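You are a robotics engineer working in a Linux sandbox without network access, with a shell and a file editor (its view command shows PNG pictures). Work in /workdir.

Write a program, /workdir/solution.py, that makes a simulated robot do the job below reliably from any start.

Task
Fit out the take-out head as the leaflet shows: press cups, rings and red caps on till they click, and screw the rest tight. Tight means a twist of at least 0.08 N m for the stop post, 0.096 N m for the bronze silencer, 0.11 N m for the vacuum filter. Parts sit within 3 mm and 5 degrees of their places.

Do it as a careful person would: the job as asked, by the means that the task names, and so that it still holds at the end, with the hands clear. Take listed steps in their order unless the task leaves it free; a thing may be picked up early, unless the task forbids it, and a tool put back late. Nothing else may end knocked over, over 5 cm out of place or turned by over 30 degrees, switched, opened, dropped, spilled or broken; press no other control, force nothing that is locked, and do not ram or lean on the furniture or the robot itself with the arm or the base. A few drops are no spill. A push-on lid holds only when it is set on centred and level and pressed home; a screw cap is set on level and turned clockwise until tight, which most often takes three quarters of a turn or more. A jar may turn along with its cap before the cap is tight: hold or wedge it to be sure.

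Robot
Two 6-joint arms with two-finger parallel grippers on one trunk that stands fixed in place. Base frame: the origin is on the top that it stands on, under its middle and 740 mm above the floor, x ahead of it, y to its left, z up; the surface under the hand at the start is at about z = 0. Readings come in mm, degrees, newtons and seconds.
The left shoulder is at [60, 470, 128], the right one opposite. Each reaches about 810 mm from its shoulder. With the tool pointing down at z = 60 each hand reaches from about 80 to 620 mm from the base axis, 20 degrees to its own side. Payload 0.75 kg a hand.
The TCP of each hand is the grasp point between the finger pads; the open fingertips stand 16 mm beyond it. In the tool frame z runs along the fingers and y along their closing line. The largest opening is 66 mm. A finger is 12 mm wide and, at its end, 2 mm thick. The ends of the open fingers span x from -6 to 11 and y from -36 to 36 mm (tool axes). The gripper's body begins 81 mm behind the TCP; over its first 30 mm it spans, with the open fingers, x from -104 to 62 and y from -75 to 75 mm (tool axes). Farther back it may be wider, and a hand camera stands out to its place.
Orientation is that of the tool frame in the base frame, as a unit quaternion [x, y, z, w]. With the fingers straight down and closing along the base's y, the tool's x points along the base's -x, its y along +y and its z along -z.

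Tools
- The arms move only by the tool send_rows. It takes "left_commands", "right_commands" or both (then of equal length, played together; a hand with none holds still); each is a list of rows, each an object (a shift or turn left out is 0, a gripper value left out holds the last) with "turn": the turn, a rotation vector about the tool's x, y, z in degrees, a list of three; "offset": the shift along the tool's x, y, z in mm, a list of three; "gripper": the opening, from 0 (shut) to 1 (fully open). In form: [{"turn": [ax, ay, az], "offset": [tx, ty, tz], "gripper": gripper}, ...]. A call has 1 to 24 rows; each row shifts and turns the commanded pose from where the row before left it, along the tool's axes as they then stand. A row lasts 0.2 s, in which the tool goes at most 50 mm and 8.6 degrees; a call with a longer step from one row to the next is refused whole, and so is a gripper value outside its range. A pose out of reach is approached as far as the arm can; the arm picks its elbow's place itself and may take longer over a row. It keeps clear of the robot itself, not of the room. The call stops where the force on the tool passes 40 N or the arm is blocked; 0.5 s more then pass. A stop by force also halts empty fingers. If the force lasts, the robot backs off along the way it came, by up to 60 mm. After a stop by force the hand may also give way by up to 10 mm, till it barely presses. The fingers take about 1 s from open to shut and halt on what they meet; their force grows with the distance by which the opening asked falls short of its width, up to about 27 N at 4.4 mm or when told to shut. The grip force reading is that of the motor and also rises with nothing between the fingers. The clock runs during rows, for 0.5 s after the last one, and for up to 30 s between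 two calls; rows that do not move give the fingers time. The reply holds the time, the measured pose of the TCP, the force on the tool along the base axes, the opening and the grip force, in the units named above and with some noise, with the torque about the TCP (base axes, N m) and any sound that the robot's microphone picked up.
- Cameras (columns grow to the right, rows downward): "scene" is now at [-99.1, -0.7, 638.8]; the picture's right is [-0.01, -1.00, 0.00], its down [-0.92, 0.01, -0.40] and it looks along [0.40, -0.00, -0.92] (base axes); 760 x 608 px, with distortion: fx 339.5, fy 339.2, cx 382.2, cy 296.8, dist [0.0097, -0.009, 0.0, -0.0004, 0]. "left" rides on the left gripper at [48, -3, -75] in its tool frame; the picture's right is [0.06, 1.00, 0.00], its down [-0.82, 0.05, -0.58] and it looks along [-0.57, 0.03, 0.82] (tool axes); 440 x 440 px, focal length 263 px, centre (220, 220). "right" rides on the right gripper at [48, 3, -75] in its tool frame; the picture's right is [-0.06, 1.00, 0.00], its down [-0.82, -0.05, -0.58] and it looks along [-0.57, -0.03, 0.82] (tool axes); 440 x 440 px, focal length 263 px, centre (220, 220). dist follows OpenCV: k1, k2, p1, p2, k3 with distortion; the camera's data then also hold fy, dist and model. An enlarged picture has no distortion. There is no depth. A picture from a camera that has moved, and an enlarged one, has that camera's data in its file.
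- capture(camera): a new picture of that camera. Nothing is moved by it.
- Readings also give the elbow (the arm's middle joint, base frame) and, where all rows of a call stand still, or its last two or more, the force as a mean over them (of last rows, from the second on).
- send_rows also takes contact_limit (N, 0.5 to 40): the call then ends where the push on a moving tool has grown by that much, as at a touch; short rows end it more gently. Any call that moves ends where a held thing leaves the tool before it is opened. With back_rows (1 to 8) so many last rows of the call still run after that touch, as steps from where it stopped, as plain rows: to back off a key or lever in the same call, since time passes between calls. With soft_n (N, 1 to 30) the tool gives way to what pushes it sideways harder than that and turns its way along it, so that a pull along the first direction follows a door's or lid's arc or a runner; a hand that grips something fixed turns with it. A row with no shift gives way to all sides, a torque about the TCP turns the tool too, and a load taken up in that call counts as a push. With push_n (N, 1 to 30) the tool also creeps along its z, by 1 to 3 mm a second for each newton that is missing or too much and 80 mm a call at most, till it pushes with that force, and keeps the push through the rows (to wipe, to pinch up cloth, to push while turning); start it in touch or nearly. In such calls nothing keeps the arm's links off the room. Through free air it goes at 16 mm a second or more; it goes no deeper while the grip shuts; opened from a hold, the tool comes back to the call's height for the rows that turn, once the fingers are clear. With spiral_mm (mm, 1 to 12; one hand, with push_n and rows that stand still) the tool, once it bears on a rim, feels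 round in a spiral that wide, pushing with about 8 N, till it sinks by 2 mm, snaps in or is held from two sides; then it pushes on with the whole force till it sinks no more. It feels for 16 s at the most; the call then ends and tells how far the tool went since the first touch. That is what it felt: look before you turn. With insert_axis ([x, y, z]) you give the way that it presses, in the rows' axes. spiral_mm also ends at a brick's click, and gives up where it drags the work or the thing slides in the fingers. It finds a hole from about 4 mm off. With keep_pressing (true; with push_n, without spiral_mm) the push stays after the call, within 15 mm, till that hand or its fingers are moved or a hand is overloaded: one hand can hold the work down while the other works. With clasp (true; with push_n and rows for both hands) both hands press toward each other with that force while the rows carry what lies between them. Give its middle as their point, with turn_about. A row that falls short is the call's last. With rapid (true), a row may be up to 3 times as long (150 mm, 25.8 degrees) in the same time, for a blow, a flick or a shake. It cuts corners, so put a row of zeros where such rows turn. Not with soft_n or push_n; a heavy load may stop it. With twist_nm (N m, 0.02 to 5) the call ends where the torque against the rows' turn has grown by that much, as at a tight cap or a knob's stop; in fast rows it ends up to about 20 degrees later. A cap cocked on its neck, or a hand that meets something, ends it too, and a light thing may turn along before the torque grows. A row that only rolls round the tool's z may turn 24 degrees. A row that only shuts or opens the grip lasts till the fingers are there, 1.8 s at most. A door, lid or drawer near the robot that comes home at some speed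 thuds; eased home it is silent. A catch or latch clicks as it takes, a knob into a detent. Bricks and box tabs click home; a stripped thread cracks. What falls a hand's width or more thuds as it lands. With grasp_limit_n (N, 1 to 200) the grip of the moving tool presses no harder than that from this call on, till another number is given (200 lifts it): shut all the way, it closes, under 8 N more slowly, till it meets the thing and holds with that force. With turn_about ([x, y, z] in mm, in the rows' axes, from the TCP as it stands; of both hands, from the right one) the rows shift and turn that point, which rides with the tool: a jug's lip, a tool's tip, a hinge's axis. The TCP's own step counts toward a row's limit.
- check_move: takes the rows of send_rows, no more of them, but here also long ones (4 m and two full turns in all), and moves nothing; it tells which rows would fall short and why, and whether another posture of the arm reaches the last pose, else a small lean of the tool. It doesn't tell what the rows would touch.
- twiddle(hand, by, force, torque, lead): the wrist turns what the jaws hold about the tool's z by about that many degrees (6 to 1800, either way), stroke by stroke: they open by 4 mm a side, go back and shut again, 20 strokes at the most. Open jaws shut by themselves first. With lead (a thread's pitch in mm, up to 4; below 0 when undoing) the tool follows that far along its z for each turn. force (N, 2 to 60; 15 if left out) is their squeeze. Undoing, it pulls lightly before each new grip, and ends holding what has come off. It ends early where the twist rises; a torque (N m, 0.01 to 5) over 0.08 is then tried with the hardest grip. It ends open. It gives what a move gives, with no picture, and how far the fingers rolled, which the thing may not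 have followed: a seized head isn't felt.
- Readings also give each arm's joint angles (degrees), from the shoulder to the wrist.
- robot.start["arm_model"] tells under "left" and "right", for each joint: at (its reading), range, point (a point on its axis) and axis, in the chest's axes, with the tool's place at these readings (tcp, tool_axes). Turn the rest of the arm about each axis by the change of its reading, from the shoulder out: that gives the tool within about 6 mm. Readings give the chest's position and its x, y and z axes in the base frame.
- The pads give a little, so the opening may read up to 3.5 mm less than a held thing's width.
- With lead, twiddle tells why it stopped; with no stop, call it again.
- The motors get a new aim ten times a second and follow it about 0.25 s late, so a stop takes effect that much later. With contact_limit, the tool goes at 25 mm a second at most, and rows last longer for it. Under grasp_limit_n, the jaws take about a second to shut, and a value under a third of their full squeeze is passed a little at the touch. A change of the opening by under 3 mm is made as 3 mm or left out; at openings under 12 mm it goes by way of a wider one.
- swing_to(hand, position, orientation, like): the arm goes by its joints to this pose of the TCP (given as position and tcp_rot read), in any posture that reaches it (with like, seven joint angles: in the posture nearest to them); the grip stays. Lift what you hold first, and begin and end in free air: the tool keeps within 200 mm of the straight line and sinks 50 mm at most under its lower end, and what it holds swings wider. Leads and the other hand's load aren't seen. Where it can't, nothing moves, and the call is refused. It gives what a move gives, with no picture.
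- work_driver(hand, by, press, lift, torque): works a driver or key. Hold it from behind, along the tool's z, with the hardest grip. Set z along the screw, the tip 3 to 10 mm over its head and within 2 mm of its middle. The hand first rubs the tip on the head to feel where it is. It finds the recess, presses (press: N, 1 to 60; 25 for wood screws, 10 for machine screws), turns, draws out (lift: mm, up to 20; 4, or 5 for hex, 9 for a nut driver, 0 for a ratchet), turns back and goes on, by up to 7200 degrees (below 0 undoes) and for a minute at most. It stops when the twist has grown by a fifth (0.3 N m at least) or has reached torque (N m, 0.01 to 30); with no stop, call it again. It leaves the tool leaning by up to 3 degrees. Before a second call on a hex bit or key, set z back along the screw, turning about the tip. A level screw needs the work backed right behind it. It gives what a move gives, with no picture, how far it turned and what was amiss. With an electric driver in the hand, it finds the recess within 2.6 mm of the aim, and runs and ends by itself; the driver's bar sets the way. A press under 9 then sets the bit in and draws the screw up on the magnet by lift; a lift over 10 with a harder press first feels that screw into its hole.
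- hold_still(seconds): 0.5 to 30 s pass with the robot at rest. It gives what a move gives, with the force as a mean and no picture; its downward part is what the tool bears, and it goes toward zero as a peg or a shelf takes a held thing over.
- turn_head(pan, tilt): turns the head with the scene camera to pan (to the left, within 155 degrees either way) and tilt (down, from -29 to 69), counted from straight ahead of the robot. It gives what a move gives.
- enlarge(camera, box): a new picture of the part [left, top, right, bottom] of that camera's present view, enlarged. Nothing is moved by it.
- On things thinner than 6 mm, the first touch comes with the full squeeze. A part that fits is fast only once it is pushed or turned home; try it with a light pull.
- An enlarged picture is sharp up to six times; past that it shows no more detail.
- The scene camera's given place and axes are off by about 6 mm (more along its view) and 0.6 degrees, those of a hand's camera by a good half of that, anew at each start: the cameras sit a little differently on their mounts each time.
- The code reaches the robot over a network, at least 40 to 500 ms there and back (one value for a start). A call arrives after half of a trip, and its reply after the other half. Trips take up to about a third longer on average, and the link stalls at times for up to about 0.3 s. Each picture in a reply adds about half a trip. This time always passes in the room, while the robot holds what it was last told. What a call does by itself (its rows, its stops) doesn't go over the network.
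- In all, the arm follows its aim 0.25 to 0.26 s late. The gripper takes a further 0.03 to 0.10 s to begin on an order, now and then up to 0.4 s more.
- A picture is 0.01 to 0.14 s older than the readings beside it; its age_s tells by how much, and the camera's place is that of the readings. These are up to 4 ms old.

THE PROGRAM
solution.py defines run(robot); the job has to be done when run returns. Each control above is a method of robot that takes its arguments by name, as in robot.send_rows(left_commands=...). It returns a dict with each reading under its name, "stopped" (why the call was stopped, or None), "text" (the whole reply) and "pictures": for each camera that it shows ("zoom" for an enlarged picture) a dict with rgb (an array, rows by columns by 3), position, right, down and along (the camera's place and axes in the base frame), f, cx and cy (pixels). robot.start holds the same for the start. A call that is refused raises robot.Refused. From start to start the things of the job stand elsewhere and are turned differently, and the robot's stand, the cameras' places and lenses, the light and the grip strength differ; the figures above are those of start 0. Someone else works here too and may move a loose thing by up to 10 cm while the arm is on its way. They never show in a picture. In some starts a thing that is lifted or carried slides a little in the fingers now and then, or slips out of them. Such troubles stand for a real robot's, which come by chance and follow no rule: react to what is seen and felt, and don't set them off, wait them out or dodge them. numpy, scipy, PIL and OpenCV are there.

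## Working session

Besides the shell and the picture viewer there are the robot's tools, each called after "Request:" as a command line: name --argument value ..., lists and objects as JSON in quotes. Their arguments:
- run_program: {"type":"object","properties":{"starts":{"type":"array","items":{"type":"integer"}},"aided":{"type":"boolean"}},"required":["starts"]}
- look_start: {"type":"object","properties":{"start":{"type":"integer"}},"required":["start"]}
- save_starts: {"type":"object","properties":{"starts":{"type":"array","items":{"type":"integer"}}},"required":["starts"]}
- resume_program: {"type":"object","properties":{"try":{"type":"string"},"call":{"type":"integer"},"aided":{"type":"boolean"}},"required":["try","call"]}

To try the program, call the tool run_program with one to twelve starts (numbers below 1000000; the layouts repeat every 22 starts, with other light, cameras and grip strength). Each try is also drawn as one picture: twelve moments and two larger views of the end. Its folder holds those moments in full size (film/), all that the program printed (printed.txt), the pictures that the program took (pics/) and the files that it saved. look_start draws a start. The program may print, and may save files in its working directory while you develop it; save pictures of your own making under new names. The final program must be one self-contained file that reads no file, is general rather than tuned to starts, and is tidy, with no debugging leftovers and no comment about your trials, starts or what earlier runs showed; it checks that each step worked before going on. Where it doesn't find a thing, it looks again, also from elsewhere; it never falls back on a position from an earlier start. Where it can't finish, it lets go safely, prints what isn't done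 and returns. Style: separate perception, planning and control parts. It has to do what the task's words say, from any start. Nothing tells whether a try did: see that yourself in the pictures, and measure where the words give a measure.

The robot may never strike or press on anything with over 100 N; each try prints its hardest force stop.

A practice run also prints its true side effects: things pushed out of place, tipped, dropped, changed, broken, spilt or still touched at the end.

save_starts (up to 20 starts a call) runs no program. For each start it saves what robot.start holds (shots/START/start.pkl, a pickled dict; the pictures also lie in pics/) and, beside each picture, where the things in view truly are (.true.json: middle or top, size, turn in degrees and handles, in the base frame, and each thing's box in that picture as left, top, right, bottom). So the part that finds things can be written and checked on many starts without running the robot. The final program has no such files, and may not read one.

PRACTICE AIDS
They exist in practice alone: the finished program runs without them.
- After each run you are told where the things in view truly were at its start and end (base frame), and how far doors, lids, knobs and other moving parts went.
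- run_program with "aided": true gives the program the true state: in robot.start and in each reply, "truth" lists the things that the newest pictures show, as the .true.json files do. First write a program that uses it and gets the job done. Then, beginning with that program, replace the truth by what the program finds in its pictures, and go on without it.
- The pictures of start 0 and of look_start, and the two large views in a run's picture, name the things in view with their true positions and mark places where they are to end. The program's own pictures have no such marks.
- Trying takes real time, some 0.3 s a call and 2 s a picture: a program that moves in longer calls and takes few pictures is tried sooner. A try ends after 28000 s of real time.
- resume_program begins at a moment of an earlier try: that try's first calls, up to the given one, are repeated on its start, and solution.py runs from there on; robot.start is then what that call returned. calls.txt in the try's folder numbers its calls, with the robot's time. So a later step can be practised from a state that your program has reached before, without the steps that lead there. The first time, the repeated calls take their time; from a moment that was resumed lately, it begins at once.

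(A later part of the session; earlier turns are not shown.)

View /tmp/film50614_a.png

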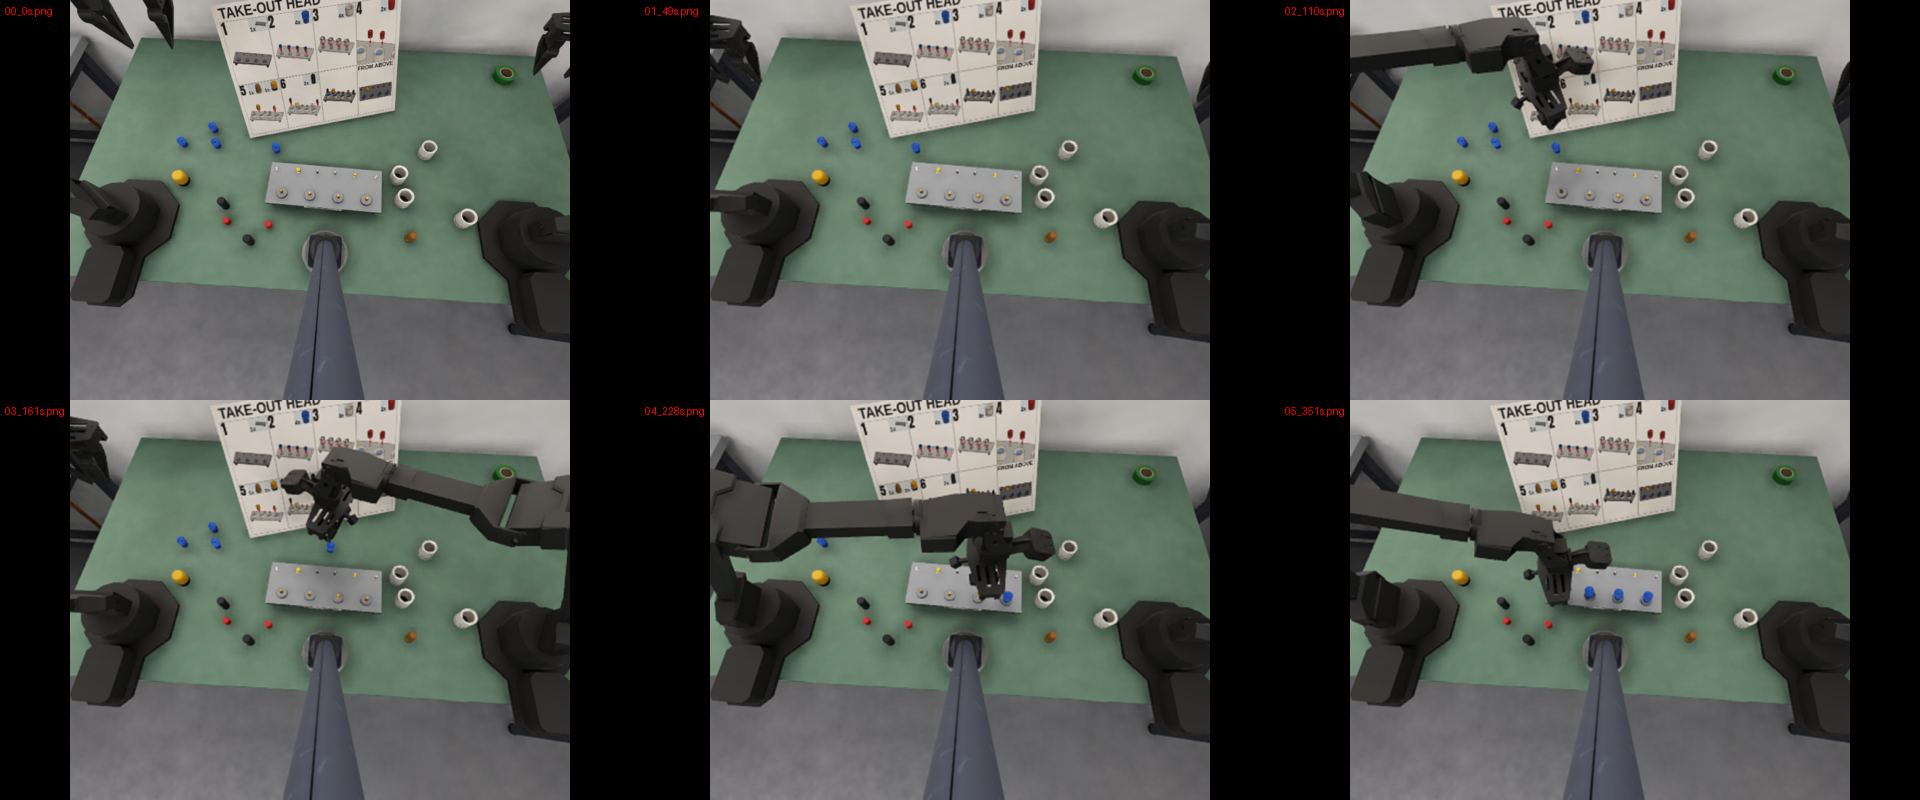

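View /tmp/film50614_b.png

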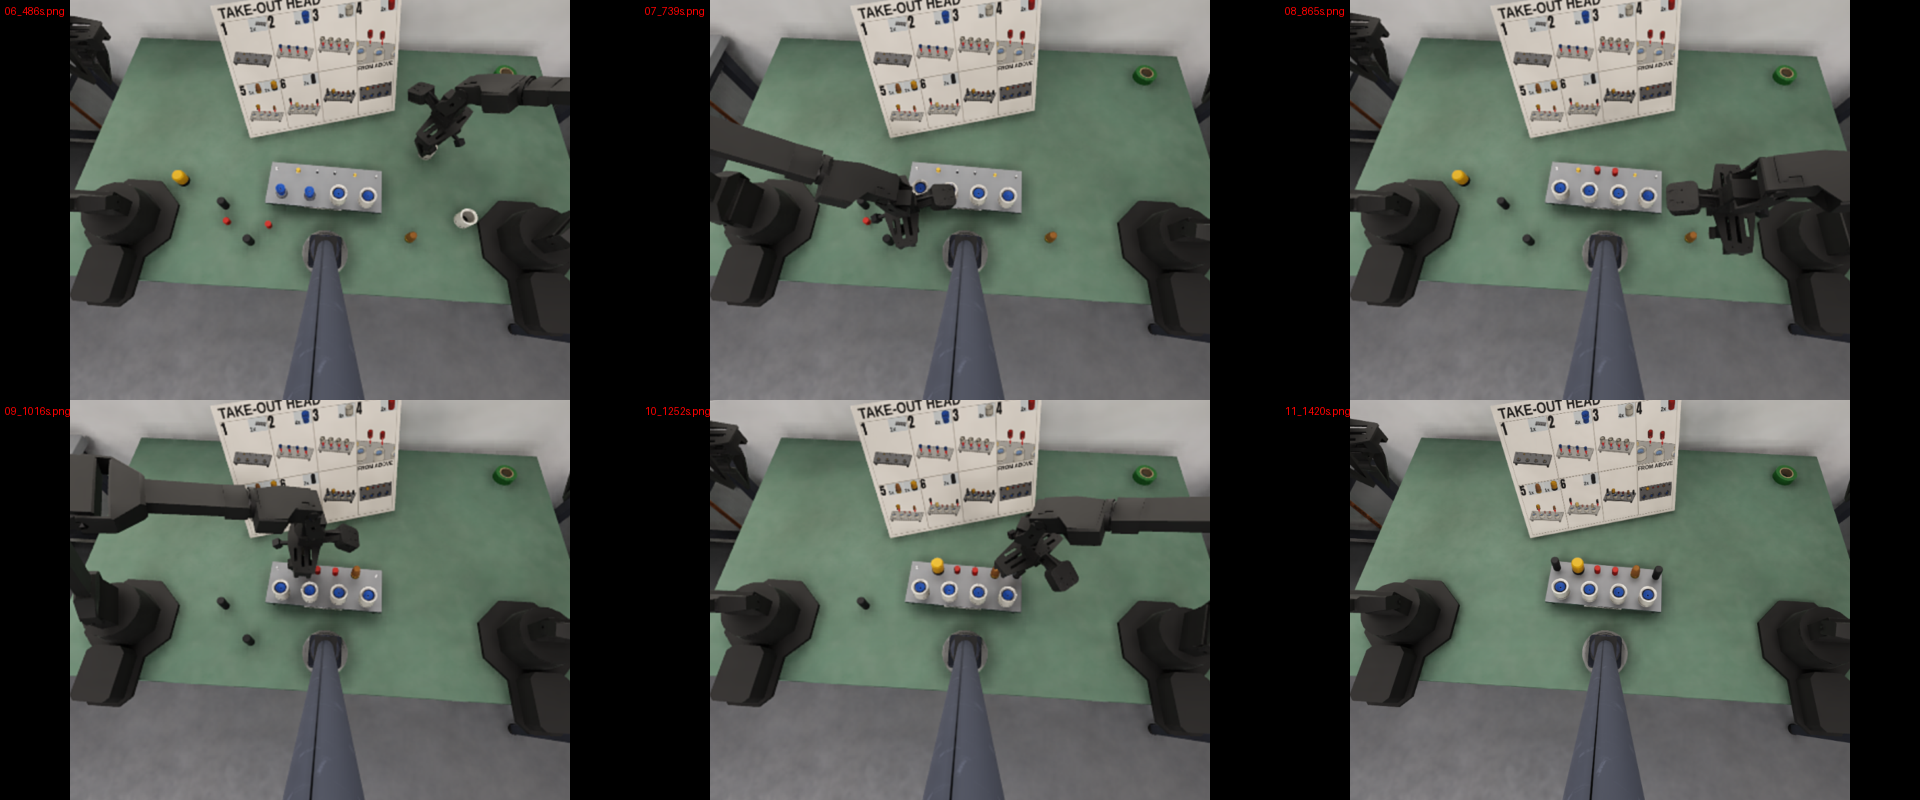

